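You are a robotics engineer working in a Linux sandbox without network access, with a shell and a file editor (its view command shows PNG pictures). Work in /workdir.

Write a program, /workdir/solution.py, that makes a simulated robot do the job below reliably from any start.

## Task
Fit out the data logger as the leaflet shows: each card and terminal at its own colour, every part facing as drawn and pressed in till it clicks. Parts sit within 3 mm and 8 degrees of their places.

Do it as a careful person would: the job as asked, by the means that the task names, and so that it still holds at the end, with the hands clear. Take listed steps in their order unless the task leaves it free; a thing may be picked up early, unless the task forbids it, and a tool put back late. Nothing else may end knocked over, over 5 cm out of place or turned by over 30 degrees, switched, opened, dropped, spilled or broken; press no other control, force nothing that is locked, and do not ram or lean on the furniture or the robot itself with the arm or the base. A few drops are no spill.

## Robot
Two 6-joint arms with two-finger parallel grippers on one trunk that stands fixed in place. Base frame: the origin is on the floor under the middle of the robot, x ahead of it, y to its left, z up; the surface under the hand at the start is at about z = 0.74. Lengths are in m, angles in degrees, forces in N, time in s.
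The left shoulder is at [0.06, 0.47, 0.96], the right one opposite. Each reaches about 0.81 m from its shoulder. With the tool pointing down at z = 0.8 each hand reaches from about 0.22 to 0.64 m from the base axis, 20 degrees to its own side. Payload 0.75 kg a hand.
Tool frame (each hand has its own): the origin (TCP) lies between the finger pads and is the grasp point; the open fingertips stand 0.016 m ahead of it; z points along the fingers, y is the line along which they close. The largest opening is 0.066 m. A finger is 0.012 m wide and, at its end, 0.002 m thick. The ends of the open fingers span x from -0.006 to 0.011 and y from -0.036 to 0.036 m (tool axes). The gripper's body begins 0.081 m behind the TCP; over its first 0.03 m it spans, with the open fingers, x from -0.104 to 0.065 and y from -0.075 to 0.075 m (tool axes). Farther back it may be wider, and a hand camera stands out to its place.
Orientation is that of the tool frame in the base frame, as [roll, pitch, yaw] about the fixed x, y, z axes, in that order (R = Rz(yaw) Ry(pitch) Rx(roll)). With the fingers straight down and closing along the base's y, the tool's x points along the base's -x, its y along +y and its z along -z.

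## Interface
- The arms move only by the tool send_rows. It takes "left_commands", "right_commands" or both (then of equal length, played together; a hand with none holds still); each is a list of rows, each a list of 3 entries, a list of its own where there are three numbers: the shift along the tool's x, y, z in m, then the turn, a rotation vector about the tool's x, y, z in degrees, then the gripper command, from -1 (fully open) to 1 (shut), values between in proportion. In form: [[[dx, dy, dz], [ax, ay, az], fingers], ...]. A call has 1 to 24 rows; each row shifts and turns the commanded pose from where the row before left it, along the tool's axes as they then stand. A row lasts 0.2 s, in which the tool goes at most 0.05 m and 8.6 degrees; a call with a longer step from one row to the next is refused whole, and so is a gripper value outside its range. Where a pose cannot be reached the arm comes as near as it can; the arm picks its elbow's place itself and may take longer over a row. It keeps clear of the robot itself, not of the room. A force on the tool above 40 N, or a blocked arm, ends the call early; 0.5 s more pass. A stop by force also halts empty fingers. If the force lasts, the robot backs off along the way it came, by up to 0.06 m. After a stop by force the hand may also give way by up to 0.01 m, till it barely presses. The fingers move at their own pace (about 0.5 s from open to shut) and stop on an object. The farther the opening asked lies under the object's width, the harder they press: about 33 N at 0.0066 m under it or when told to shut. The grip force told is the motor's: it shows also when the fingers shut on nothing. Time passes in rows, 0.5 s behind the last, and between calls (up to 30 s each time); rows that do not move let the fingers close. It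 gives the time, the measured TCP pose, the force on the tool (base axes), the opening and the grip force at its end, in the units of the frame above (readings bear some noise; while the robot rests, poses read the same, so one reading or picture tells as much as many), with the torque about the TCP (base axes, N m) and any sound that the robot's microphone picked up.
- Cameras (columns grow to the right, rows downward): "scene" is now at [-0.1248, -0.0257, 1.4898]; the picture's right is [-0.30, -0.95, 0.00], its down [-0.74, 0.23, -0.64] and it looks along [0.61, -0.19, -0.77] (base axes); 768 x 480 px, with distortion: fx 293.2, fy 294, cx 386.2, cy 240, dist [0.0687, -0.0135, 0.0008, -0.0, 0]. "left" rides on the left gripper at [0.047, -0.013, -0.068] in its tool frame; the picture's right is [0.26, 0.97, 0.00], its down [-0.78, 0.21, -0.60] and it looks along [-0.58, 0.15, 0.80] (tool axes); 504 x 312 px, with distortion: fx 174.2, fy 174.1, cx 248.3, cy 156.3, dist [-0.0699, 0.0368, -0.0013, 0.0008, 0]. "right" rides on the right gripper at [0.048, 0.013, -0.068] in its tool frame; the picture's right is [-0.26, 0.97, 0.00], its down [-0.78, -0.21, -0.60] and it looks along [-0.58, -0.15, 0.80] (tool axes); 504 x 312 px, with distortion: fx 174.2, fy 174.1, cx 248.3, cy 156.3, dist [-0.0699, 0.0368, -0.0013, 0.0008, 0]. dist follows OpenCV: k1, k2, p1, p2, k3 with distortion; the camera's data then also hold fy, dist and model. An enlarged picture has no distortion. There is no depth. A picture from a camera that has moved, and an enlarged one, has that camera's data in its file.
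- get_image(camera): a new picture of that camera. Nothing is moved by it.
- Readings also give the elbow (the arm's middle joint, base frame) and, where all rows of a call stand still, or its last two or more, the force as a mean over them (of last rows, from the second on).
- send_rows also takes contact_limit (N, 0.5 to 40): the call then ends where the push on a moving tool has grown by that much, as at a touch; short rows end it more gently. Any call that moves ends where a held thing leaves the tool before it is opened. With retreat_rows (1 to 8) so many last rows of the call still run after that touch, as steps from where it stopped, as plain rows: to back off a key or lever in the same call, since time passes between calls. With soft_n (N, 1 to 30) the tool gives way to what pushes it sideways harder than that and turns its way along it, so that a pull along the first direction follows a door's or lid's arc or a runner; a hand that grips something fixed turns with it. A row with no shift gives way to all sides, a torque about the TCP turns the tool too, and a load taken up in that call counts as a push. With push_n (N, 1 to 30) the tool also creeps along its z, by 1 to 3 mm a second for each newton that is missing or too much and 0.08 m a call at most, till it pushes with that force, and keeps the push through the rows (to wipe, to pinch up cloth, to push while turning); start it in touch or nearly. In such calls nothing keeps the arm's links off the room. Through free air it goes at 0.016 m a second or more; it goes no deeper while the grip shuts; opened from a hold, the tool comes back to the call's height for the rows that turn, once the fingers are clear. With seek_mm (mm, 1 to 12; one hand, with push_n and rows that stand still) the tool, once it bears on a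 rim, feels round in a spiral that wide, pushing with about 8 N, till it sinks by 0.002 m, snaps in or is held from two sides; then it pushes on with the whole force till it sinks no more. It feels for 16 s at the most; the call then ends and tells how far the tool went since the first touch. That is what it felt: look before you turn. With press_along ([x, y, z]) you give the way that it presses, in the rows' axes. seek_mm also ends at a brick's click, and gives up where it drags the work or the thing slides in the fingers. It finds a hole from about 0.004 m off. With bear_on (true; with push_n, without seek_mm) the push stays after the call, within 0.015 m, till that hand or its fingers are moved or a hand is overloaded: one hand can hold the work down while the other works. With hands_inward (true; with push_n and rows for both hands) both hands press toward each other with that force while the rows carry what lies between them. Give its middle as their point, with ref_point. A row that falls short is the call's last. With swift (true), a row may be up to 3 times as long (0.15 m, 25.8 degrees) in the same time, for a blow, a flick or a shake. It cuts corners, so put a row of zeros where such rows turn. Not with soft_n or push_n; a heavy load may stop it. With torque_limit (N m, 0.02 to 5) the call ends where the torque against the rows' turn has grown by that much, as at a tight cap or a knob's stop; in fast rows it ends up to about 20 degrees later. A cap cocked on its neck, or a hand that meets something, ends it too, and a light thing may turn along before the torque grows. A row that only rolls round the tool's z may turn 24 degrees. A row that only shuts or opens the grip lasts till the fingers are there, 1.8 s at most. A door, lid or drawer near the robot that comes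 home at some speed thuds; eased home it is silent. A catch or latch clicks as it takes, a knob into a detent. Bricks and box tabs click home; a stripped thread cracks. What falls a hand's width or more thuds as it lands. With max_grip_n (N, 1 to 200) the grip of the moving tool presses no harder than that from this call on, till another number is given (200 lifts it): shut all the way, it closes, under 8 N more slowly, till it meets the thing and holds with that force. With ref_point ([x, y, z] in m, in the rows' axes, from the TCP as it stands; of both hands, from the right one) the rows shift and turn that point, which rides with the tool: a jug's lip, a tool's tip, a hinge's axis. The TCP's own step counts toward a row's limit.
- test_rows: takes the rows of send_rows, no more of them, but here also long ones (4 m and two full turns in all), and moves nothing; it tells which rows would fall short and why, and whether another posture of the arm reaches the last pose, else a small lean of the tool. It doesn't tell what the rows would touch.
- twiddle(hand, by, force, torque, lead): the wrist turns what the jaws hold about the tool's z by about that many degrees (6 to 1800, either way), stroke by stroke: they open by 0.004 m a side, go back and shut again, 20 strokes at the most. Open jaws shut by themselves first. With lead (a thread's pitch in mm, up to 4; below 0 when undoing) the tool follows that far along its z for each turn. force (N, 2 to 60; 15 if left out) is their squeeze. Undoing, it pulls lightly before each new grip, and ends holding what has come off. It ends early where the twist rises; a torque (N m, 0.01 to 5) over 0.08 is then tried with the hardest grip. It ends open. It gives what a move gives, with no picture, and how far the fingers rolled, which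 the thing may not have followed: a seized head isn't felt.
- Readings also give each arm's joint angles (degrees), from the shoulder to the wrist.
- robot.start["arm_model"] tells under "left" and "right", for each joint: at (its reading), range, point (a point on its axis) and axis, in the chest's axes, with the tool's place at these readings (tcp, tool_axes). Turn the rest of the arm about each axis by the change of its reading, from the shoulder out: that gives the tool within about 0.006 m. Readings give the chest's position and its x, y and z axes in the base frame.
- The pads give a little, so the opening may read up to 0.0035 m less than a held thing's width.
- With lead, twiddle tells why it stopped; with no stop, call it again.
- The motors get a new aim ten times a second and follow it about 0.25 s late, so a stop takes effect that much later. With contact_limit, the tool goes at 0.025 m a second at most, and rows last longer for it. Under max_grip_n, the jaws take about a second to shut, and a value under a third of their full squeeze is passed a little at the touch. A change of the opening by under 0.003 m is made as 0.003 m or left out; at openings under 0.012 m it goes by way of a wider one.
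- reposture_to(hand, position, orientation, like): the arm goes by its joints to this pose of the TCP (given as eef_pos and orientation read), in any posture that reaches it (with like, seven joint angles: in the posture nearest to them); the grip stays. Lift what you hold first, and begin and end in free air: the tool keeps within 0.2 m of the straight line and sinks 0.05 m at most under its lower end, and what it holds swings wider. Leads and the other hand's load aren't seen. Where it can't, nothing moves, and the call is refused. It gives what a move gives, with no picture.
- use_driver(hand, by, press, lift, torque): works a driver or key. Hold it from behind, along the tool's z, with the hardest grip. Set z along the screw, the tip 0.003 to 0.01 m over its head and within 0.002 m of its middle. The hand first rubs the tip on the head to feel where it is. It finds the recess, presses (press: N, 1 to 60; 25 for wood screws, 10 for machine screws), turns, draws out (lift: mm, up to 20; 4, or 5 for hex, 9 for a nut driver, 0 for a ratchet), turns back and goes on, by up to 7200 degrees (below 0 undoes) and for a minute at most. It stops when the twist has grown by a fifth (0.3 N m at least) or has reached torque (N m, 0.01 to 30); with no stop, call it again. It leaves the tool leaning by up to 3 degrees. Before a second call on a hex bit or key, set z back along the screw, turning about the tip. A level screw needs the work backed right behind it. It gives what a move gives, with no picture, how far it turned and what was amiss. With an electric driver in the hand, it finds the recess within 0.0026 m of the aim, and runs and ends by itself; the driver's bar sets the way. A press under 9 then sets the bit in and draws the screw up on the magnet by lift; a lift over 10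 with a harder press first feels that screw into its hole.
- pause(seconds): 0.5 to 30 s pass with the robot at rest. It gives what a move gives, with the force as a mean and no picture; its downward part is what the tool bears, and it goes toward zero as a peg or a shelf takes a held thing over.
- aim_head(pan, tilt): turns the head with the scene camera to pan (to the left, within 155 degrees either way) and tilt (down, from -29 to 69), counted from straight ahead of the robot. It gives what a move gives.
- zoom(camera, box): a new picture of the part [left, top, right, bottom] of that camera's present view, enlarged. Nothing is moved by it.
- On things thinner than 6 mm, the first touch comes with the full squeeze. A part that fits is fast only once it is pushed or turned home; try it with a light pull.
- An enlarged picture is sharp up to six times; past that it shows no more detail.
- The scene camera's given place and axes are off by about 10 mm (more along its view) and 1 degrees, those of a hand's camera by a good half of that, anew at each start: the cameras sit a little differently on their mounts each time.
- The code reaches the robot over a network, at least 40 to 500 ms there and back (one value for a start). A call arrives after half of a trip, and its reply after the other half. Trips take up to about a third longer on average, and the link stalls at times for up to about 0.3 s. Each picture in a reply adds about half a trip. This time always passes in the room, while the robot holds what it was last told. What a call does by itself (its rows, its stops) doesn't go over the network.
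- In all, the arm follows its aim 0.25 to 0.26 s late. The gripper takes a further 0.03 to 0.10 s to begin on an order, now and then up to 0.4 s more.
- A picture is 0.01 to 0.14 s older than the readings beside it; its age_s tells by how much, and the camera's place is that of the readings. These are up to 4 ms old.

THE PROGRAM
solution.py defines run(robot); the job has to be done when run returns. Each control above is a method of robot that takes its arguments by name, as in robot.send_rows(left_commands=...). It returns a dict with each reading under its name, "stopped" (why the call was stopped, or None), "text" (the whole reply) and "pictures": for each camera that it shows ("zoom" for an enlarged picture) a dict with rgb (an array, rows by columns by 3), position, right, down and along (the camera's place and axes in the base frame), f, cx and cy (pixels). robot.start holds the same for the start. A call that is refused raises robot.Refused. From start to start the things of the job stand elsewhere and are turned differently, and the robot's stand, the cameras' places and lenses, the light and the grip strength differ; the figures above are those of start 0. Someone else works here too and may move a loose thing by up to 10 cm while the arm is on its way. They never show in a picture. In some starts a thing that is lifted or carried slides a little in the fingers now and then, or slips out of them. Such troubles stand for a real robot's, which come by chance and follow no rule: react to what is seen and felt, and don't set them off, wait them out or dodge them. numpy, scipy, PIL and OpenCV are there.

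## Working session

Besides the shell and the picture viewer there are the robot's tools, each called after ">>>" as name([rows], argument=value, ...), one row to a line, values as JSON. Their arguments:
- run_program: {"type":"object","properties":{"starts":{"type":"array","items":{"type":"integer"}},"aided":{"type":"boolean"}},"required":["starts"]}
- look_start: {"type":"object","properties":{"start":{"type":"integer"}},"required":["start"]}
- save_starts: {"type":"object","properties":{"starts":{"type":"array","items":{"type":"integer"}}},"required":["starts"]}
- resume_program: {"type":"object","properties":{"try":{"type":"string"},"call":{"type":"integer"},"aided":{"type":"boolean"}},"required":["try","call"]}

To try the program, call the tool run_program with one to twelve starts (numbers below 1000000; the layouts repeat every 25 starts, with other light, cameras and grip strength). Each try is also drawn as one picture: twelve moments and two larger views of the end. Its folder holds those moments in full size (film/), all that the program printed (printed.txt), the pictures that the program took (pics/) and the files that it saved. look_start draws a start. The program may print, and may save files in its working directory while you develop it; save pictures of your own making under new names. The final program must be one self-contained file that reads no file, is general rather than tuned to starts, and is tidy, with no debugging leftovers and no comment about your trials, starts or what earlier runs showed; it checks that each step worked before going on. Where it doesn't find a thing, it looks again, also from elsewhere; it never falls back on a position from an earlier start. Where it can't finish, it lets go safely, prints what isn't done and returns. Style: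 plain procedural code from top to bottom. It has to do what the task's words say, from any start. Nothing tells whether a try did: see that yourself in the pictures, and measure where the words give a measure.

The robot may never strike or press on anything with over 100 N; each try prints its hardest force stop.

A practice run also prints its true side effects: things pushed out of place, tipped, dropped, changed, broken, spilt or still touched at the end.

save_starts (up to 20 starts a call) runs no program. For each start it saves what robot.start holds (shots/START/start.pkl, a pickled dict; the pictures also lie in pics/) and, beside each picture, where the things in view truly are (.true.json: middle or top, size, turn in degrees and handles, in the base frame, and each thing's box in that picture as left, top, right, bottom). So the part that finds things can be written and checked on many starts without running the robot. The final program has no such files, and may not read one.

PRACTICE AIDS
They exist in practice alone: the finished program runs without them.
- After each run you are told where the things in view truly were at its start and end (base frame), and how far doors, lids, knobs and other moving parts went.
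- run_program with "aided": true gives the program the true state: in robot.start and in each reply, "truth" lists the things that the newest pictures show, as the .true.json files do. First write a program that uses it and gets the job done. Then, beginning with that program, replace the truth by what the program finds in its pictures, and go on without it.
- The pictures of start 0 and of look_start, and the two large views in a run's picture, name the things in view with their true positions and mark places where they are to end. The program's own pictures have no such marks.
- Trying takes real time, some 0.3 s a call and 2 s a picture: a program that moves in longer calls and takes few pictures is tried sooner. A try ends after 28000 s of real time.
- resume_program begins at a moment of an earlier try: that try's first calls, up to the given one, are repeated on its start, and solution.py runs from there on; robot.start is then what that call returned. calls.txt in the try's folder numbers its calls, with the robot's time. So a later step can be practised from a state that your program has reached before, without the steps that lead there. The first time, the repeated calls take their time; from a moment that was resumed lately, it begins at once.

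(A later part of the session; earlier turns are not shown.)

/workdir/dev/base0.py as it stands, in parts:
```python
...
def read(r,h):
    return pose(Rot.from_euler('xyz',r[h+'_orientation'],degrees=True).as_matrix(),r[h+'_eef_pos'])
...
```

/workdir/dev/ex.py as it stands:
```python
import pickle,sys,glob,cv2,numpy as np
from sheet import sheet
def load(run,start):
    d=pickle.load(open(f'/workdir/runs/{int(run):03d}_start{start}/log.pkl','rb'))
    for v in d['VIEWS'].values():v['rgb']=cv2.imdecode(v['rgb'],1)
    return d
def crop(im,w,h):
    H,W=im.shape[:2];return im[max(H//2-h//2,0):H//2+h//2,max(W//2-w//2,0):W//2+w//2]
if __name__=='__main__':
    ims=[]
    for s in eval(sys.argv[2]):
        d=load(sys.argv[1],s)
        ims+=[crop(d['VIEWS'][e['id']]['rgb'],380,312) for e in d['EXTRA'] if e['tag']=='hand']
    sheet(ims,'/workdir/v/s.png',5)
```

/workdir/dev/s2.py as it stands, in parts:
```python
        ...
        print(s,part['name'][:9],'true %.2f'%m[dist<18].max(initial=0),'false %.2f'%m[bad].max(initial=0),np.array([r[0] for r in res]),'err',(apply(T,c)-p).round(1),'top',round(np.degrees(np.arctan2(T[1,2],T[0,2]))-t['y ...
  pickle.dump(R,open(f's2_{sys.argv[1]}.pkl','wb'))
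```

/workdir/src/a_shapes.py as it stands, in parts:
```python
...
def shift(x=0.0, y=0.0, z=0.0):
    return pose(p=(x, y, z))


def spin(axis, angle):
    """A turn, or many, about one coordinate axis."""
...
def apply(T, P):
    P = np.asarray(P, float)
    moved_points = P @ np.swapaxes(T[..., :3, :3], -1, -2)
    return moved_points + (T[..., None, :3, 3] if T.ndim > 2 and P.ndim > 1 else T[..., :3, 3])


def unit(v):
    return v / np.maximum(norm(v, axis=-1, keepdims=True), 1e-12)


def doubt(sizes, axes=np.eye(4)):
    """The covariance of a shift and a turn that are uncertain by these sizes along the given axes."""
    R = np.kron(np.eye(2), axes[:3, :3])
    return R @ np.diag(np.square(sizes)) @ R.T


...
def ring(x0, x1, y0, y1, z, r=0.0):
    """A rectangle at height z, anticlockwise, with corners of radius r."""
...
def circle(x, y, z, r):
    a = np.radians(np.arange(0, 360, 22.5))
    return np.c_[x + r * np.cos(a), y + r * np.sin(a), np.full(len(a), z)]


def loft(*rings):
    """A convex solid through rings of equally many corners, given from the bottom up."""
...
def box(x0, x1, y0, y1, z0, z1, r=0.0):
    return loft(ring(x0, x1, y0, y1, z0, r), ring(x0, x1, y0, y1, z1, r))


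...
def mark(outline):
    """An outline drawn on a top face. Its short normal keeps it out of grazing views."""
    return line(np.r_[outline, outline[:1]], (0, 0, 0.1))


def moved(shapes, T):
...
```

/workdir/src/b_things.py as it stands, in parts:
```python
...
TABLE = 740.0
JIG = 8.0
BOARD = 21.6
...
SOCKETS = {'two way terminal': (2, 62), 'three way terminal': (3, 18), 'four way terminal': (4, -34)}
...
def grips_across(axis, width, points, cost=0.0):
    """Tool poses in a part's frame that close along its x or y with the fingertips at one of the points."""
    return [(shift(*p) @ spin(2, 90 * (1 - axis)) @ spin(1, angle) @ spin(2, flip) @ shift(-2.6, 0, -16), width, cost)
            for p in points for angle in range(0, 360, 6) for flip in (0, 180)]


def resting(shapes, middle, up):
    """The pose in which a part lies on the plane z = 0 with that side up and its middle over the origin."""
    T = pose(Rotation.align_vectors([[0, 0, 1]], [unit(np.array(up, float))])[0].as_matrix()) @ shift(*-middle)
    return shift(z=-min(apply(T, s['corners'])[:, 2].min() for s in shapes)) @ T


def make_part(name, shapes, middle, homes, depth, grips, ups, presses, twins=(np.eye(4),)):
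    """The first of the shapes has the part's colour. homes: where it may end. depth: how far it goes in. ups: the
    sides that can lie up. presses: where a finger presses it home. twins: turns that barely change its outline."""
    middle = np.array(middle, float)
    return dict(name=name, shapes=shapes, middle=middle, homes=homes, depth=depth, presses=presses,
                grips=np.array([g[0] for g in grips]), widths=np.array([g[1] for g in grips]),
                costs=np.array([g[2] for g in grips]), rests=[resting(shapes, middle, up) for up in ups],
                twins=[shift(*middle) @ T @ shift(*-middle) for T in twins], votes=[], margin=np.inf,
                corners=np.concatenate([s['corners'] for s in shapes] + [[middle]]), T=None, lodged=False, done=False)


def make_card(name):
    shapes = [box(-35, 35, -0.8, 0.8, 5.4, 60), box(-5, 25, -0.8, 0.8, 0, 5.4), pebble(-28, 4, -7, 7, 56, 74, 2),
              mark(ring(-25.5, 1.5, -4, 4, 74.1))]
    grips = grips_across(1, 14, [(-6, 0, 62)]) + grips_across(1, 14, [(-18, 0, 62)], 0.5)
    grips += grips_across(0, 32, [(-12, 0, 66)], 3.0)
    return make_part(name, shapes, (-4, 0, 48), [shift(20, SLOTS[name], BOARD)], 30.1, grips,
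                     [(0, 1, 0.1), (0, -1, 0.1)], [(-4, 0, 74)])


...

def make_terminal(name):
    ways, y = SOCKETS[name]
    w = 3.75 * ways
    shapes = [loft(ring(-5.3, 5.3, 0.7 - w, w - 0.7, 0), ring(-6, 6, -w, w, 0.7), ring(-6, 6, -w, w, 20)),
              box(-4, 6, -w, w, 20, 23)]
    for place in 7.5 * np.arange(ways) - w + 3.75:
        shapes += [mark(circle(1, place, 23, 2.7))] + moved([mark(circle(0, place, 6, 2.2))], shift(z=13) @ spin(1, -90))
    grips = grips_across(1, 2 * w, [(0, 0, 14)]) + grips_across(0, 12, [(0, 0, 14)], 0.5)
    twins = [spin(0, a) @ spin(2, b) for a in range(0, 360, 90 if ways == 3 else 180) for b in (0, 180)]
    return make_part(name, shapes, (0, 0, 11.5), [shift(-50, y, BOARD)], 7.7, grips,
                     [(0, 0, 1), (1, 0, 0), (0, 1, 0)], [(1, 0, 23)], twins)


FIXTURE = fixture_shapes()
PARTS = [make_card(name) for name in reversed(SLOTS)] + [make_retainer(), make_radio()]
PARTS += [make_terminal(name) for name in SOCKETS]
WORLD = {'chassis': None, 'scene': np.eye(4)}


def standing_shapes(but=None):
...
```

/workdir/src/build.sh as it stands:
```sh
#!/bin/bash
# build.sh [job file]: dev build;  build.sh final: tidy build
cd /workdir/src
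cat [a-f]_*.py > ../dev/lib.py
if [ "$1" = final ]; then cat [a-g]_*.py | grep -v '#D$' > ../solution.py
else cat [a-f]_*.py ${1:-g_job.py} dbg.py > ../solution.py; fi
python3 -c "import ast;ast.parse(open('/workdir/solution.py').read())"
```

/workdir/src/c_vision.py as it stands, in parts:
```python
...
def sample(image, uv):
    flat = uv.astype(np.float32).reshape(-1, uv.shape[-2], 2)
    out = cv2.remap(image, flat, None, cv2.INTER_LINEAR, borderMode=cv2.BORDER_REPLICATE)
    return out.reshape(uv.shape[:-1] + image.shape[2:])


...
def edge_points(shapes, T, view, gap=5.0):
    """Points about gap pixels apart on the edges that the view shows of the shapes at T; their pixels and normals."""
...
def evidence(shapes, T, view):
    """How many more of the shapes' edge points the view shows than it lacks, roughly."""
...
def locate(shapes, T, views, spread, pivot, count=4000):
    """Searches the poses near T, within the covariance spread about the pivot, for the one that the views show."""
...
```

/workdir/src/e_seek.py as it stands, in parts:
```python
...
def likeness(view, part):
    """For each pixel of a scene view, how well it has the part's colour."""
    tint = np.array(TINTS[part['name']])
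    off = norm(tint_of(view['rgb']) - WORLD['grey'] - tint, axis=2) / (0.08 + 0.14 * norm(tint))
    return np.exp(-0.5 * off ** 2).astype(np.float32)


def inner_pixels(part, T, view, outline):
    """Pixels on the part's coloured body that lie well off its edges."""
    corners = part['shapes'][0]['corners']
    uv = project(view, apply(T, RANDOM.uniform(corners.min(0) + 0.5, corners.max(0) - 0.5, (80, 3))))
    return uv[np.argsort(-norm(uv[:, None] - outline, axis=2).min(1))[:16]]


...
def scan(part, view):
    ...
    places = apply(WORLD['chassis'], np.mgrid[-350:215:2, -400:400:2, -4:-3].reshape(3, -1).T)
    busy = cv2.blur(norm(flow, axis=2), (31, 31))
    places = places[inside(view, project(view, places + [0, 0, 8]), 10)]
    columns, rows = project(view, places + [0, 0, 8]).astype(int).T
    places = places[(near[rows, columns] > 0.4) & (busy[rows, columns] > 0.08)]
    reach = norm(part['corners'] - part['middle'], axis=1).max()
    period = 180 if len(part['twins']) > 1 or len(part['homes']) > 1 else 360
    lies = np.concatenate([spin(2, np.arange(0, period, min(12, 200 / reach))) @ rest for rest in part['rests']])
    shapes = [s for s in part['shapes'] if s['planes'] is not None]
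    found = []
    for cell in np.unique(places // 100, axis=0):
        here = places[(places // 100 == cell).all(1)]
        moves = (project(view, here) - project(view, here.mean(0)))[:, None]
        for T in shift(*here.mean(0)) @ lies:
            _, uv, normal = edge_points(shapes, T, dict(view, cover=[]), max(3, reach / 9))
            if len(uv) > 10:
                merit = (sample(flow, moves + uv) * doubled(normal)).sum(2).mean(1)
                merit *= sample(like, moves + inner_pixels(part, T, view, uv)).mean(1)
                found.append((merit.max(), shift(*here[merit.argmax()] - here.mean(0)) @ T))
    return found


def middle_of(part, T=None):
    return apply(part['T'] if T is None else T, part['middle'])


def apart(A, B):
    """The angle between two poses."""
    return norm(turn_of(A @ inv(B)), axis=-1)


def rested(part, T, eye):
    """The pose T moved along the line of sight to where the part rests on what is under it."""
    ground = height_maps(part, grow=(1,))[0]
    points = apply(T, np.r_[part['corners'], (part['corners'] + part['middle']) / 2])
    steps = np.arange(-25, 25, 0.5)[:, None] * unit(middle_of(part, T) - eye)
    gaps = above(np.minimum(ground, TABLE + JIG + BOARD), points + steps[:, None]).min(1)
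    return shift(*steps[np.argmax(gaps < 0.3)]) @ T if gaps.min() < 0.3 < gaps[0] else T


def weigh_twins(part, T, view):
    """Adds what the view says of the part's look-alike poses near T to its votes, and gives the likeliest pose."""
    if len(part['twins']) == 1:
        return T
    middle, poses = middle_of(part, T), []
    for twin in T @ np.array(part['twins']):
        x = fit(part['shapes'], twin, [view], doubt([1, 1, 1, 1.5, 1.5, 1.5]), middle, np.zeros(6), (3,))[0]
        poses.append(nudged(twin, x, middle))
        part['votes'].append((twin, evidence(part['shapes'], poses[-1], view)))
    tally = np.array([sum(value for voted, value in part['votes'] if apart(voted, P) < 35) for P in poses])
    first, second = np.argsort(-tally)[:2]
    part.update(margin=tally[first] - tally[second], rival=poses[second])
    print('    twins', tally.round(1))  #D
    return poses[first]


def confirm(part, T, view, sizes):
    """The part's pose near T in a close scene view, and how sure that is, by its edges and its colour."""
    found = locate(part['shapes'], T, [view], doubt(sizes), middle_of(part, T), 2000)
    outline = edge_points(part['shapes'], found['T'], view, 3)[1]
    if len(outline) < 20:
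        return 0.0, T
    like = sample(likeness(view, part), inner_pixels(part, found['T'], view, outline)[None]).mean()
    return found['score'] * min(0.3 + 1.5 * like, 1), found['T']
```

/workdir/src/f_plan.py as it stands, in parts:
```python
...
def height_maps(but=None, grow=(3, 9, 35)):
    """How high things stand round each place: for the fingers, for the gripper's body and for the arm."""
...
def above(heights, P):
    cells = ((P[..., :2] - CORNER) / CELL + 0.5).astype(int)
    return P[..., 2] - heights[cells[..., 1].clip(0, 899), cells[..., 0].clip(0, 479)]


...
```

View /workdir/v/s.png

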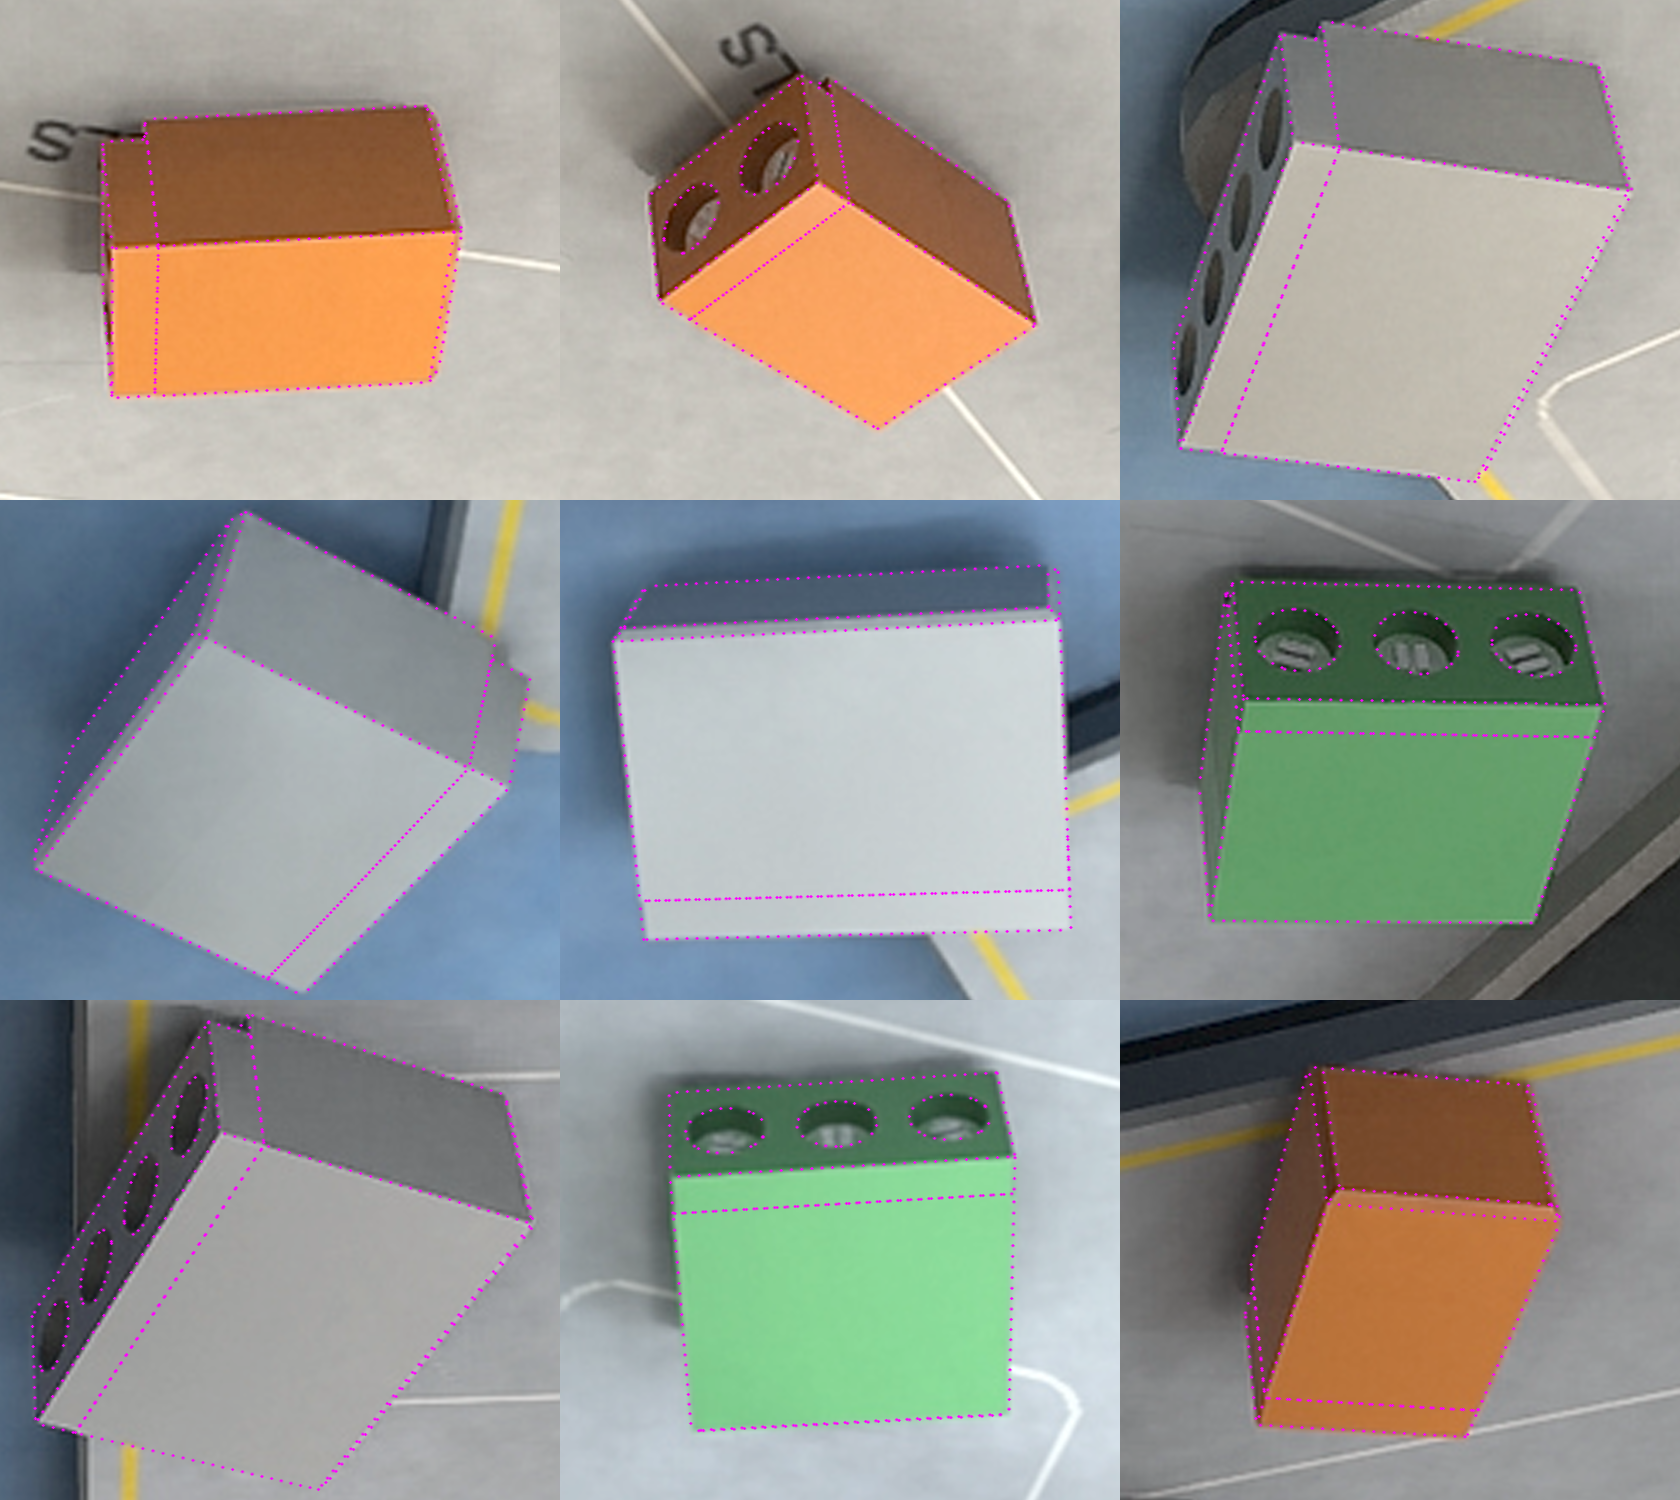

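```bash
cd /workdir/src; cat > /tmp/p.py <<'E'
s=open('/workdir/src/b_things.py').read()
a=s.index("def make_terminal");b=s.index("FIXTURE = ")
s=s[:a]+'''def make_terminal(name):
    ways, y = SOCKETS[name]
    w = 3.75 * ways
    shapes = [loft(ring(-5.3, 5.3, 0.7 - w, w - 0.7, 0), ring(-6, 6, -w, w, 0.7), ring(-6, 6, -w, w, 20)),
              box(-4, 6, -w, w, 20, 23)]
    for s in shapes:
        real = (s['edges'][:, :2, 2] != 20).any(1) | (s['edges'][:, :2, 0] < 0).all(1)
        s.update(edges=s['edges'][real], sharp=s['sharp'][real])
    holes = []
    for place in 7.5 * np.arange(ways) - w + 3.75:
        holes += [mark(circle(1, place, 23, 2.8))] + moved([mark(circle(0, place, 6, 2.2))], shift(z=13) @ spin(1, -90))
    grips = grips_across(1, 2 * w, [(0, 0, 14)]) + grips_across(0, 12, [(0, 0, 14)], 0.5)
    part = make_part(name, shapes + holes, (0, 0, 11.5), [shift(-50, y, BOARD)], 7.7, grips,
                     [(0, 0, 1), (1, 0, 0), (0, 1, 0)], [(1, 0, 23)])
    turns = [spin(0, a) @ spin(2, b) for a in range(0, 360, 90 if ways == 3 else 180) for b in (0, 180)]
    return dict(part, rough=[box(-6, 6, -w, w, 0, 23)], holes=holes, twins=shift(z=11.5) @ turns @ shift(z=-11.5))


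'''+s[b:]
a=s.index("def make_part");b=s.index("def make_card")
s=s[:a]+'''def make_part(name, shapes, middle, homes, depth, grips, ups, presses):
    """The first of the shapes has the part's colour. homes: where it may end. depth: how far it goes in. ups: the
    sides that can lie up. presses: where a finger presses it home. rough: the shapes by which it is looked for.
    twins: the turns that leave those the same, and that only its holes tell apart."""
    middle = np.array(middle, float)
    return dict(name=name, shapes=shapes, middle=middle, homes=homes, depth=depth, presses=presses,
                grips=np.array([g[0] for g in grips]), widths=np.array([g[1] for g in grips]),
                costs=np.array([g[2] for g in grips]), rests=[resting(shapes, middle, up) for up in ups],
                corners=np.concatenate([s['corners'] for s in shapes] + [[middle]]), rough=shapes, twins=[np.eye(4)],
                T=None, lodged=False, done=False, votes=[], margin=np.inf)


'''+s[b:]
open('/workdir/src/b_things.py','w').write(s)
s=open('/workdir/src/e_seek.py').read()
s=s.replace("""    shapes = [s for s in part['shapes'] if s['planes'] is not None]
""","").replace("edge_points(shapes, T, dict(view, cover=[]), max","edge_points(part['rough'], T, dict(view, cover=[]), max")
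a=s.index("def rested")
s=s[:a]+'''def rested(part, T, eye):
    """The pose T moved along the line of sight to where the part rests on what is under it."""
    ground = np.minimum(height_maps(part, grow=(1,))[0], TABLE + JIG + BOARD)
    points = apply(T, np.r_[part['corners'], (part['corners'] + part['middle']) / 2])
    steps = np.arange(25, -25, -0.5)[:, None] * unit(middle_of(part, T) - eye)
    gaps = np.sort(above(ground, points + steps[:, None]), axis=1)[:, :3].mean(1)
    return shift(*steps[np.argmax(gaps > 0)]) @ T if gaps.max() > 0 else T


def weigh_twins(part, T, view):
    """Adds what the view says of the part's look-alike poses at T to its votes, and gives the likeliest of them."""
    if len(part['twins']) == 1:
        return T
    poses = T @ part['twins']
    part['votes'] += [(P, evidence(part['holes'], P, view)) for P in poses]
    tally = np.array([sum(value for voted, value in part['votes'] if apart(voted, P) < 35) for P in poses])
    first, second = np.argsort(-tally, kind='stable')[:2]
    part.update(margin=tally[first] - tally[second], rival=poses[second])
    print('    twins', tally.round(1))  #D
    return poses[first]


def confirm(part, T, view):
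    """The part's pose near T in a close scene view, and how sure that is, by its edges and its colour."""
    turn = min(7, 250 / np.ptp(part['corners'], axis=0).max())
    level = locate(part['rough'], T, [view], doubt([3, 3, 3, 0.7, 0.7, turn]), middle_of(part, T), 1500)
    tilted = locate(part['rough'], level['T'], [view], doubt([2, 2, 2, 8, 8, turn]), middle_of(part, T), 2500)
    found = tilted if tilted['score'] > level['score'] + 0.04 else level
    outline = edge_points(part['rough'], found['T'], view, 3)[1]
    if len(outline) < 20:
        return 0.0, T
    like = sample(likeness(view, part), inner_pixels(part, found['T'], view, outline)[None]).mean()
    return found['score'] * min(0.3 + 2 * like, 1), found['T']


'''
open('/workdir/src/e_seek.py','w').write(s)
E
python3 /tmp/p.py; ./build.sh t3.py; cd ../dev; sed -i 's/confirm(part,T,close,.*))$/confirm(part,T,close))/' s2.py; python3 - <<'E'
s=open('s2.py').read()
s=s.replace("  pickle.dump(R","""        for x in d['EXTRA']:
            if x['tag']=='hand' and x['name']==part['name']:
                turn=min(5,200/np.ptp(part['corners'],axis=0).max())
                f=locate(part['rough'],T,[x['view']],doubt([4,4,4,4,4,turn]),middle_of(part,T),6000)
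                T2=weigh_twins(part,f['T'],x['view'])
                print('       hand %.2f'%f['score'],f['x'].round(1),'top',round(np.degrees(np.arctan2(T2[1,2],T2[0,2]))-t['yaw']+90)%360,T2[2,:3],'m %.1f'%part['margin'])
  pickle.dump(R""")
open('s2.py','w').write(s)
E
(timeout 550 python3 s2.py 0 > /tmp/a.txt &  timeout 550 python3 s2.py 1 > /tmp/b.txt; wait); cat /tmp/a.txt /tmp/b.txt | grep -v twins
```

```text
0 radio mod true 0.30 false 0.10 [0.71 0.41 0.48 0.38 0.4 ] err [-0.8 -0.1  0.2] top 265 up [-0. -1.  0.] m 99.0 3.9s
       hand 0.68 [-1.8 -0.4 -1.  -0.3  0.2 -0.1] top 265 [-0.   -1.    0.01] m 99.0
       hand 0.73 [-0.4 -0.6 -0.2 -0.6  0.1 -0.3] top 265 [-0.01 -1.    0.01] m 99.0
0 two way t true 0.54 false 0.08 [0.74 0.63 0.73 0.6  0.53] err [-0.  -0.7  0. ] top 0 up [ 1. -0.  0.] m 6.5 1.0s
       hand 0.86 [ 0.4 -4.3 -0.6 -0.3 -0.1  0.4] top 0 [ 1.   -0.01  0.  ] m 6.5
       hand 0.76 [-1.5 -3.9  2.  -0.9  2.1 -0.2] top 359 [ 1.   -0.02  0.04] m 20.9
0 three way true 0.58 false 0.08 [0.72 0.79 0.77 0.5  0.51] err [-0.4 -0.4  0.1] top 179 up [ 1. -0.  0.] m 0.0 1.2s
       hand 0.77 [ 0.6 -1.5 -0.3 -1.9  0.3 -0.4] top 269 [1.   0.03 0.02] m 0.0
       hand 0.69 [-1.6 -1.  -1.6 -1.8  0.6  0.4] top 270 [1.   0.03 0.01] m 0.0
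0 card reta true 0.40 false 0.37 [0.75 0.53] err [ 0.2 -0.6 -0.3] top 73 up [-0.   -0.01  1.  ] m 99.0 12.0s
       hand 0.78 [-1.2 -1.5  0.1 -1.3  0.9 -0.5] top 269 [0.   0.02 1.  ] m 99.0
       hand 0.79 [-0.6 -0.5 -0.8 -1.2  0.5 -0.5] top 291 [-0.01  0.02  1.  ] m 99.0
0 four way  true 0.50 false 0.23 [0.66 0.47 0.56 0.41 0.66] err [-0.6 -0.2  0.3] top 359 up [1.   0.01 0.04] m 8.5 5.6s
       hand 0.75 [-0.2 -1.7 -0.7  0.9  1.3  0.5] top 0 [1.   0.01 0.01] m 8.5
       hand 0.57 [ 0.3 -0.9 -0.5 -0.   0.6 -0.5] top 359 [1.   0.02 0.03] m 41.8
2 radio mod true 0.44 false 0.10 [0.73 0.4  0.36 0.44 0.38] err [-0.8 -0.2  0.2] top 265 up [ 0. -1.  0.] m 99.0 3.6s
       hand 0.62 [ 2.7  1.4  2.2 -0.2 -0.3  0.2] top 265 [ 0. -1. -0.] m 99.0
       hand 0.65 [ 2.2  1.7  1.4 -0.2  0.1  0.3] top 265 [-0. -1.  0.] m 99.0
2 two way t true 0.40 false 0.08 [0.77 0.77 0.48 0.69 0.68] err [-0.3 -0.1  0.1] top 1 up [ 1. -0.  0.] m 15.8 0.9s
       hand 0.73 [ 3.4 -0.6 -2.6  0.2 -0.6  0.6] top 1 [ 1.  0. -0.] m 31.6
       hand 0.73 [ 3.7 -1.4 -2.4 -0.  -0.3  0.4] top 1 [ 1.  0. -0.] m 51.2
2 three way true 0.54 false 0.08 [0.72 0.77 0.74 0.63 0.55] err [-0.6 -0.2  0.6] top 270 up [ 1.   -0.06  0.02] m 0.0 1.1s
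       hand 0.64 [ 2.2 -1.8 -1.2  0.1  0.6 -1.4] top 358 [1.   0.02 0.05] m 0.0
       hand 0.66 [ 3.4 -1.1 -2.4  0.  -0.3 -1.2] top 359 [1.   0.02 0.07] m 0.0
2 card reta true 0.55 false 0.31 [0.68 0.46] err [-0.6 -0.1  0.6] top 99 up [ 0.   -0.01  1.  ] m 99.0 9.0s
       hand 0.68 [ 1.2 -4.1  0.6  1.8 -0.1 -0.2] top 168 [ 0.03 -0.01  1.  ] m 99.0
       hand 0.78 [ 1.8 -6.1  0.9  0.5  1.3  0.6] top 245 [0.01 0.02 1.  ] m 99.0
2 four way  true 0.61 false 0.25 [0.71 0.46 0.71 0.48 0.42] err [-0.8 -0.2  0.5] top 1 up [ 1.   -0.01  0.01] m 18.8 4.5s
       hand 0.60 [ 2.3 -3.2 -0.6 -0.8 -0.5 -0. ] top 1 [ 1.   -0.02  0.  ] m 45.3
       hand 0.57 [ 2.3 -2.1 -0.7  1.1 -0.7  1.5] top 2 [ 1.    0.01 -0.01] m 78.2
4 radio mod true 0.09 false 0.04 [0.71 0.25 0.55 0.3  0.43] err [0.5 0.6 0.5] top 324 up [ 0. -0.  1.] m 99.0 5.2s
       hand 0.63 [0.4 0.7 1.  0.6 0.4 0.7] top 255 [-0.   -0.01  1.  ] m 99.0
       hand 0.64 [ 0.4 -0.7  3.1  0.3  0.3  0.4] top 273 [ 0.   -0.01  1.  ] m 99.0
4 two way t true 0.50 false 0.05 [0.79 0.52 0.68 0.5  0.79] err [-0.3 -0.3  0.1] top 0 up [ 1. -0.  0.] m 14.7 0.9s
       hand 0.68 [ 3.1 -4.6 -0.7 -0.4  0.3  0.1] top 0 [ 1.   -0.01  0.01] m 36.9
       hand 0.71 [ 3.5 -7.3  0.2 -0.3  0.5  0.1] top 0 [ 1.   -0.01  0.01] m 53.3
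4 three way true 0.59 false 0.05 [0.72 0.78 0.49 0.44 0.77] err [-0.4 -0.1  0.2] top 1 up [ 1.   -0.    0.04] m 0.0 1.3s
       hand 0.76 [ 2.4 -7.4  0.4  0.   1.4 -0.9] top 0 [1.   0.01 0.02] m 0.0
       hand 0.63 [ 4.7 -9.4 -0.  -0.4 -0.3 -0.2] top 1 [1.   0.   0.05] m 0.0
4 card reta true 0.54 false 0.27 [0.51 0.44] err [-0.5 -0.2  0.6] top 279 up [ 0.   -0.01  1.  ] m 99.0 9.7s
       hand 0.66 [ 0.4 -6.   2.2 -0.2  0.9  0.2] top 162 [-0.01  0.    1.  ] m 99.0
       hand 0.73 [ 0.2 -4.7  1.2 -0.3  0.4 -0.4] top 215 [-0.01 -0.01  1.  ] m 99.0
4 four way  true 0.43 false 0.29 [0.53 0.39 0.34 0.39 0.37] err [-0.5  0.1  0.3] top 1 up [1. 0. 0.] m 13.2 4.9s
       hand 0.60 [ 1.6 -6.6  0.8  0.1  0.4 -0.5] top 0 [ 1. -0.  0.] m 13.2
       hand 0.58 [ 2.5 -8.3  2.8 -1.1 -0.8 -0.6] top 0 [ 1.    0.01 -0.02] m 26.5
6 radio mod true 0.39 false 0.08 [0.68 0.39 0.48 0.42 0.35] err [-0.   0.6  0. ] top 298 up [ 0. -1.  0.] m 99.0 4.5s
       hand 0.73 [ 0.5  0.7  0.9 -0.4 -0.2  0. ] top 298 [-0.   -1.   -0.01] m 99.0
       hand 0.67 [ 0.5  0.2  1.  -0.6 -0.5 -0.3] top 298 [ 0.   -1.   -0.01] m 99.0
6 two way t true 0.53 false 0.11 [0.65 0.61 0.44 0.59 0.51] err [-0.5 -0.2  0.1] top 1 up [ 1.   -0.01  0.  ] m 9.5 0.9s
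       hand 0.76 [3.8 4.3 0.4 1.  0.2 0.9] top 2 [1.   0.01 0.01] m 28.8
       hand 0.74 [4.2 2.9 0.4 0.7 0.4 0.5] top 1 [1.   0.01 0.01] m 49.4
6 three way true 0.48 false 0.07 [0.71 0.66 0.45 0.44 0.72] err [-0.4 -0.1  0.2] top 270 up [ 1.   -0.04 -0.01] m 0.0 1.3s
       hand 0.64 [ 2.4  3.   2.  -0.9  0.7 -1.5] top 359 [1.   0.01 0.03] m 0.0
       hand 0.68 [ 4.7  2.6 -0.1 -1.1 -0.7 -0.8] top 0 [1.   0.   0.05] m 0.0
6 card reta true 0.43 false 0.22 [0.72 0.39] err [-1.  -0.3  1.1] top 191 up [-0.04 -0.01  1.  ] m 99.0 10.3s
       hand 0.73 [ 3.5  0.9  0.2  6.9 -1.1  0.3] top 358 [ 0.08 -0.    1.  ] m 99.0
       hand 0.74 [ 1.3  0.1 -0.2  2.2  0.5 -0.1] top 122 [-0.01  0.01  1.  ] m 99.0
6 four way  true 0.55 false 0.20 [0.66 0.47 0.66 0.46 0.69] err [-0.4 -0.3  0.3] top 0 up [ 1.   -0.01  0.03] m 9.2 4.7s
       hand 0.62 [ 3.6  1.8  0.4  1.5 -0.   0.5] top 1 [ 1.   -0.01  0.  ] m 9.2
       hand 0.62 [ 1.3  1.1  1.3  0.5  0.9 -0.4] top 0 [1.   0.01 0.01] m 38.8
8 radio mod true 0.20 false 0.07 [0.67 0.45 0.42 0.4  0.29] err [-1.  -0.3  0.3] top 265 up [-0. -1.  0.] m 99.0 4.2s
       hand 0.66 [ 3.3  0.   1.4 -0.1 -0.3  0.1] top 265 [-0.01 -1.   -0.  ] m 99.0
       hand 0.69 [ 3.7 -0.8  2.  -0.5  0.1 -0.3] top 265 [-0.01 -1.    0.01] m 99.0
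8 two way t true 0.46 false 0.06 [0.75 0.64 0.75 0.63 0.65] err [-0.2 -0.4  0.1] top 359 up [ 1. -0.  0.] m 0.0 0.9s
       hand 0.70 [ 5.5  0.1  0.3  0.9 -0.6  2.2] top 2 [ 1.   -0.01 -0.01] m 0.0
       hand 0.73 [ 3.5 -3.9  2.1  0.1 -0.5  0.9] top 0 [ 1.   -0.01 -0.  ] m 13.1
8 three way true 0.62 false 0.07 [0.77 0.71 0.78 0.57 0.63] err [-0.8 -0.1  0.2] top 1 up [1. 0. 0.] m 15.1 1.1s
       hand 0.75 [ 3.7  0.7  0.   0.1  0.2 -0.1] top 0 [1.   0.   0.01] m 43.7
       hand 0.71 [ 4.5 -0.3  1.1  0.1  0.3 -0.1] top 0 [1.   0.   0.01] m 65.8
8 card reta true 0.40 false 0.25 [0.63 0.42] err [-0.9 -0.1  1. ] top 92 up [ 0.   -0.01  1.  ] m 99.0 11.8s
       hand 0.72 [ 2.5 -1.8  2.4 -0.5  1.   0. ] top 336 [-0.01  0.01  1.  ] m 99.0
       hand 0.72 [ 0.8 -1.8  1.8 -0.7  0.7 -0.2] top 2 [-0.01 -0.    1.  ] m 99.0
8 four way  true 0.49 false 0.25 [0.69 0.56 0.38 0.55 0.37] err [-0.5 -0.9 -0.2] top 2 up [ 0.97 -0.23 -0.05] m 0.0 5.5s
       hand 0.61 [ 3.8 -0.7  3.6 -0.2 -0.6 -0.3] top 2 [ 0.97 -0.24 -0.05] m 0.0
       hand 0.67 [ 2.1  0.   1.9 -0.7 -0.2 -0.5] top 1 [ 0.97 -0.23 -0.04] m 45.7
1 radio mod true 0.33 false 0.08 [0.74 0.45 0.49 0.73 0.39] err [-0.6 -0.   0.4] top 265 up [-0. -1.  0.] m 99.0 2.7s
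       hand 0.67 [ 1.9  0.1  1.  -0.2 -0.8 -0.1] top 265 [ 0.01 -1.   -0.  ] m 99.0
       hand 0.71 [-1.1  1.   1.3  0.1 -0.8  0.3] top 266 [ 0.01 -1.    0.  ] m 99.0
1 two way t true 0.41 false 0.05 [0.82 0.66 0.64 0.6  0.8 ] err [-0.3 -0.   0.4] top 0 up [ 1. -0.  0.] m 0.0 1.0s
       hand 0.70 [ 2.3  1.7 -0.2  0.3 -1.  -0. ] top 0 [ 1.   -0.02 -0.01] m 5.3
       hand 0.76 [ 2.2  0.8  0.7 -0.3 -0.8 -1. ] top 359 [ 1.   -0.02  0.  ] m 31.1
1 three way true 0.62 false 0.07 [0.68 0.74 0.74 0.55 0.62] err [-0.4 -0.1  0.1] top 0 up [ 1. -0.  0.] m 22.2 1.2s
       hand 0.73 [ 3.7  1.6  0.4  1.1 -0.4 -0.3] top 0 [ 1.    0.02 -0.01] m 49.2
       hand 0.73 [ 3.4  1.5  0.7  1.  -0.6 -0.4] top 0 [ 1.    0.01 -0.01] m 80.4
1 card reta true 0.56 false 0.27 [0.72 0.52 0.37] err [-0.9 -0.   0.9] top 275 up [ 0.   -0.01  1.  ] m 99.0 9.9s
       hand 0.66 [ 2.8 -3.4  1.6  0.4 -1.  -1. ] top 342 [ 0.02 -0.01  1.  ] m 99.0
       hand 0.72 [ 1.8 -1.   2.4  0.8 -1.2 -0.2] top 1 [0.02 0.   1.  ] m 99.0
1 four way  true 0.61 false 0.31 [0.64 0.43 0.63 0.46 0.41] err [-0.6 -0.3  0.3] top 0 up [1.   0.   0.01] m 11.7 4.7s
       hand 0.35 [-10.7   5.7  -5.5  -5.4  -2.2 -12.2] top 348 [0.99 0.1  0.04] m 9.1
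       hand 0.40 [-9.5 -3.7 -7.3 -0.2  1.8 -9.3] top 351 [ 1.    0.   -0.02] m 33.2
3 radio mod true 0.15 false 0.04 [0.72 0.73 0.36 0.48 0.29] err [ 0.6 -0.6  0.3] top 100 up [-0.  0.  1.] m 99.0 5.3s
3 two way t true 0.60 false 0.08 [0.76 0.51 0.41 0.75 0.46] err [-0.6 -0.2  0.4] top 359 up [ 1. -0.  0.] m 3.4 1.0s
       hand 0.77 [-0.5  4.9 -2.5  1.8  0.6  1.7] top 1 [ 1.   -0.   -0.03] m 3.4
       hand 0.76 [-0.4  5.6 -1.5  0.7 -0.4  0.8] top 0 [ 1.   -0.01 -0.  ] m 26.6
3 three way true 0.59 false 0.10 [0.68 0.66 0.69 0.6  0.51] err [-0.6 -0.2  0.3] top 0 up [ 1. -0.  0.] m 19.0 1.3s
       hand 0.69 [ 0.2  6.4 -1.4  1.4 -0.5  0.2] top 1 [1.   0.02 0.  ] m 19.0
       hand 0.69 [-0.9  5.7 -1.5  1.1  1.1  1. ] top 1 [1.   0.01 0.03] m 46.6
3 card reta true 0.57 false 0.25 [0.69 0.49] err [-0.6 -0.1  0.6] top 46 up [-0.01 -0.01  1.  ] m 99.0 10.7s
       hand 0.63 [-3.3  3.4 -1.8  1.6  1.6  0.4] top 189 [0.03 0.   1.  ] m 99.0
       hand 0.73 [-3.7  4.4 -3.8  0.6  1.7  0. ] top 224 [0.02 0.02 1.  ] m 99.0
3 four way  true 0.45 false 0.25 [0.72 0.4  0.48 0.38 0.49] err [-0.1 -0.2  0.1] top 1 up [ 1.   -0.01 -0.01] m 0.0 5.2s
       hand 0.59 [-0.9  3.9 -4.7  0.6 -0.1  0.4] top 1 [ 1.   -0.   -0.02] m 0.0
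       hand 0.56 [-1.2  4.1 -3.1 -0.3  1.1 -0.3] top 0 [1.   0.   0.01] m 38.1
5 radio mod true 0.26 false 0.04 [0.54 0.43 0.08 0.42 0.25] err [ 0.1 -0.2  0.3] top 265 up [ 0. -1.  0.] m 99.0 2.3s
       hand 0.57 [ 1.1 -1.5 -1.6 -0.   0.5  0.9] top 266 [ 0.   -1.   -0.01] m 99.0
       hand 0.63 [ 1.1 -1.7 -1.9  0.4  0.6  1.3] top 266 [-0.   -1.   -0.01] m 99.0
5 two way t true 0.41 false 0.06 [0.66 0.65 0.65 0.64 0.67] err [ 0.6 -0.9  0.4] top 34 up [ 0.99  0.16 -0.  ] m 0.0 0.9s
       hand 0.55 [-6.3  0.7  5.8  0.7  0.5  1.3] top 35 [ 0.99  0.17 -0.01] m 0.0
       hand 0.53 [ 2.2  1.7 -1.8 -2.1  0.7 -0.6] top 213 [ 0.99 -0.17 -0.03] m 10.9
5 three way true 0.63 false 0.10 [0.73 0.67 0.66 0.56 0.56] err [-0.5 -0.2  0.3] top 181 up [ 1.   -0.    0.01] m 0.0 1.1s
       hand 0.74 [ 1.6  1.6 -0.7  1.5 -0.1  1.4] top 182 [ 1.   -0.   -0.02] m 0.0
       hand 0.75 [ 2.1  2.1 -1.3 -0.4 -0.5  0. ] top 271 [1.   0.01 0.01] m 0.0
5 card reta true 0.32 false 0.23 [0.61 0.46] err [-0.5 -0.   0.7] top 352 up [-0.25  0.04  0.97] m 99.0 10.8s
       hand 0.72 [-2.  -0.2 -1.5  0.   0.7  0.2] top 352 [-0.26  0.04  0.96] m 99.0
       hand 0.69 [-2.  -2.8 -0.5 -0.4  0.7  0.3] top 353 [-0.26  0.03  0.96] m 99.0
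5 four way  true 0.65 false 0.22 [0.61 0.6  0.46 0.44 0.47] err [-0.3 -0.2  0.2] top 0 up [ 1. -0.  0.] m 8.5 4.9s
       hand 0.75 [ 1.8  2.6 -0.6  1.  -0.3  0.2] top 0 [ 1.   -0.02  0.01] m 8.5
       hand 0.75 [-0.2  3.2  0.6  0.4 -1.2  0.7] top 1 [ 1.   -0.01  0.03] m 43.4
7 radio mod true 0.39 false 0.11 [0.7  0.47 0.46 0.41 0.42] err [ 0.2 -0.6  0.1] top 265 up [-0. -1.  0.] m 99.0 2.8s
       hand 0.62 [2.4 3.8 3.  0.8 0.4 0.5] top 266 [ 0.01 -1.   -0.  ] m 99.0
       hand 0.70 [3.3 2.9 1.7 0.3 0.3 0.1] top 265 [ 0. -1.  0.] m 99.0
7 two way t true 0.58 false 0.06 [0.78 0.46 0.43 0.39 0.76] err [-0.7 -0.2  0.5] top 359 up [ 1.   -0.    0.03] m 6.6 1.0s
       hand 0.82 [4.4 4.5 0.7 2.2 0.6 0.4] top 0 [ 1.   -0.01 -0.01] m 6.6
       hand 0.62 [ 6.   0.1 -0.7  0.1  0.2  0.4] top 0 [ 1.   -0.    0.03] m 20.7
7 three way true 0.67 false 0.10 [0.76 0.71 0.77 0.7  0.69] err [-0.6 -0.2  0.3] top 359 up [ 1.   -0.    0.01] m 16.1 1.2s
       hand 0.76 [ 4.6  1.2  0.1 -0.2  0.2  0.6] top 0 [ 1.   -0.    0.01] m 43.2
       hand 0.77 [3.4 4.6 1.4 0.4 0.9 1.2] top 0 [1.   0.01 0.02] m 77.5
7 card reta true 0.63 false 0.35 [0.76 0.77 0.52 0.52] err [-0.7 -0.1  0.7] top 123 up [ 0.   -0.01  1.  ] m 99.0 13.1s
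       hand 0.76 [2.2 1.9 0.9 0.7 0.  0.5] top 248 [0.   0.01 1.  ] m 99.0
       hand 0.81 [ 3.7  3.3  3.   0.1 -0.2 -0.1] top 160 [ 0.01 -0.    1.  ] m 99.0
7 four way  true 0.45 false 0.26 [0.75 0.54 0.49 0.32 0.77] err [-0.3 -0.4  0.1] top 358 up [ 0.94 -0.12  0.32] m 12.6 5.6s
       hand 0.72 [2.4 1.6 2.  0.8 1.2 0.9] top 359 [ 0.95 -0.12  0.3 ] m 12.6
       hand 0.78 [ 4.1  2.7  2.1  0.4 -0.   0.2] top 358 [ 0.94 -0.12  0.32] m 12.6
10 radio mod true 0.41 false 0.08 [0.65 0.48 0.41 0.44 0.35] err [-0.5 -0.3  0.4] top 265 up [-0. -1.  0.] m 99.0 3.7s
       hand 0.65 [ 0.3 -2.8  1.6 -0.3  0.3  0.1] top 265 [-0.   -1.    0.01] m 99.0
       hand 0.61 [-0.2 -3.5  1.5  0.2  0.2  0.3] top 265 [-0. -1. -0.] m 99.0
10 two way t true 0.53 false 0.06 [0.76 0.54 0.67 0.47 0.66] err [-0.6 -0.1  0.3] top 359 up [ 1.   -0.01  0.03] m 7.3 0.8s
       hand 0.77 [ 1.4  1.4 -0.5 -0.3  0.8 -1. ] top 358 [ 1.   -0.    0.02] m 7.7
       hand 0.69 [ 0.4  1.6 -2.8 -1.   0.8  0.2] top 0 [1.   0.01 0.03] m 24.4
10 three way true 0.62 false 0.07 [0.71 0.68 0.72 0.28 0.4 ] err [-0.5 -0.1  0.2] top 359 up [ 1.   -0.01  0.01] m 8.1 1.3s
       hand 0.68 [ 2.2  1.7 -0.5  2.  -0.3  0.8] top 0 [ 1.    0.02 -0.01] m 44.5
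       hand 0.70 [ 2.2  0.8 -0.5  0.9  0.1  0.5] top 0 [1.   0.   0.01] m 72.9
10 card reta true 0.63 false 0.24 [0.76 0.51 0.77] err [ 0.9 -1.  -1.2] top 77 up [0.01 0.02 1.  ] m 99.0 11.8s
       hand 0.76 [-5.2  2.3 -1.9 -0.3  1.3 -0.8] top 138 [-0.02  0.01  1.  ] m 99.0
       hand 0.81 [-3.1  0.4  0.5 -0.6  0.5 -0.4] top 97 [-0.    0.01  1.  ] m 99.0
10 four way  true 0.42 false 0.22 [0.77 0.5  0.6  0.44 0.45] err [-0.3 -0.3  0.3] top 359 up [ 1.   -0.01  0.  ] m 0.0 5.4s
       hand 0.60 [ 0.1  0.1 -1.9 -0.3  0.3  0.2] top 359 [ 1.   -0.    0.01] m 51.7
       hand 0.65 [-3.5  2.9 -2.1  0.4  2.3 -0.5] top 359 [1.   0.03 0.01] m 84.2
```

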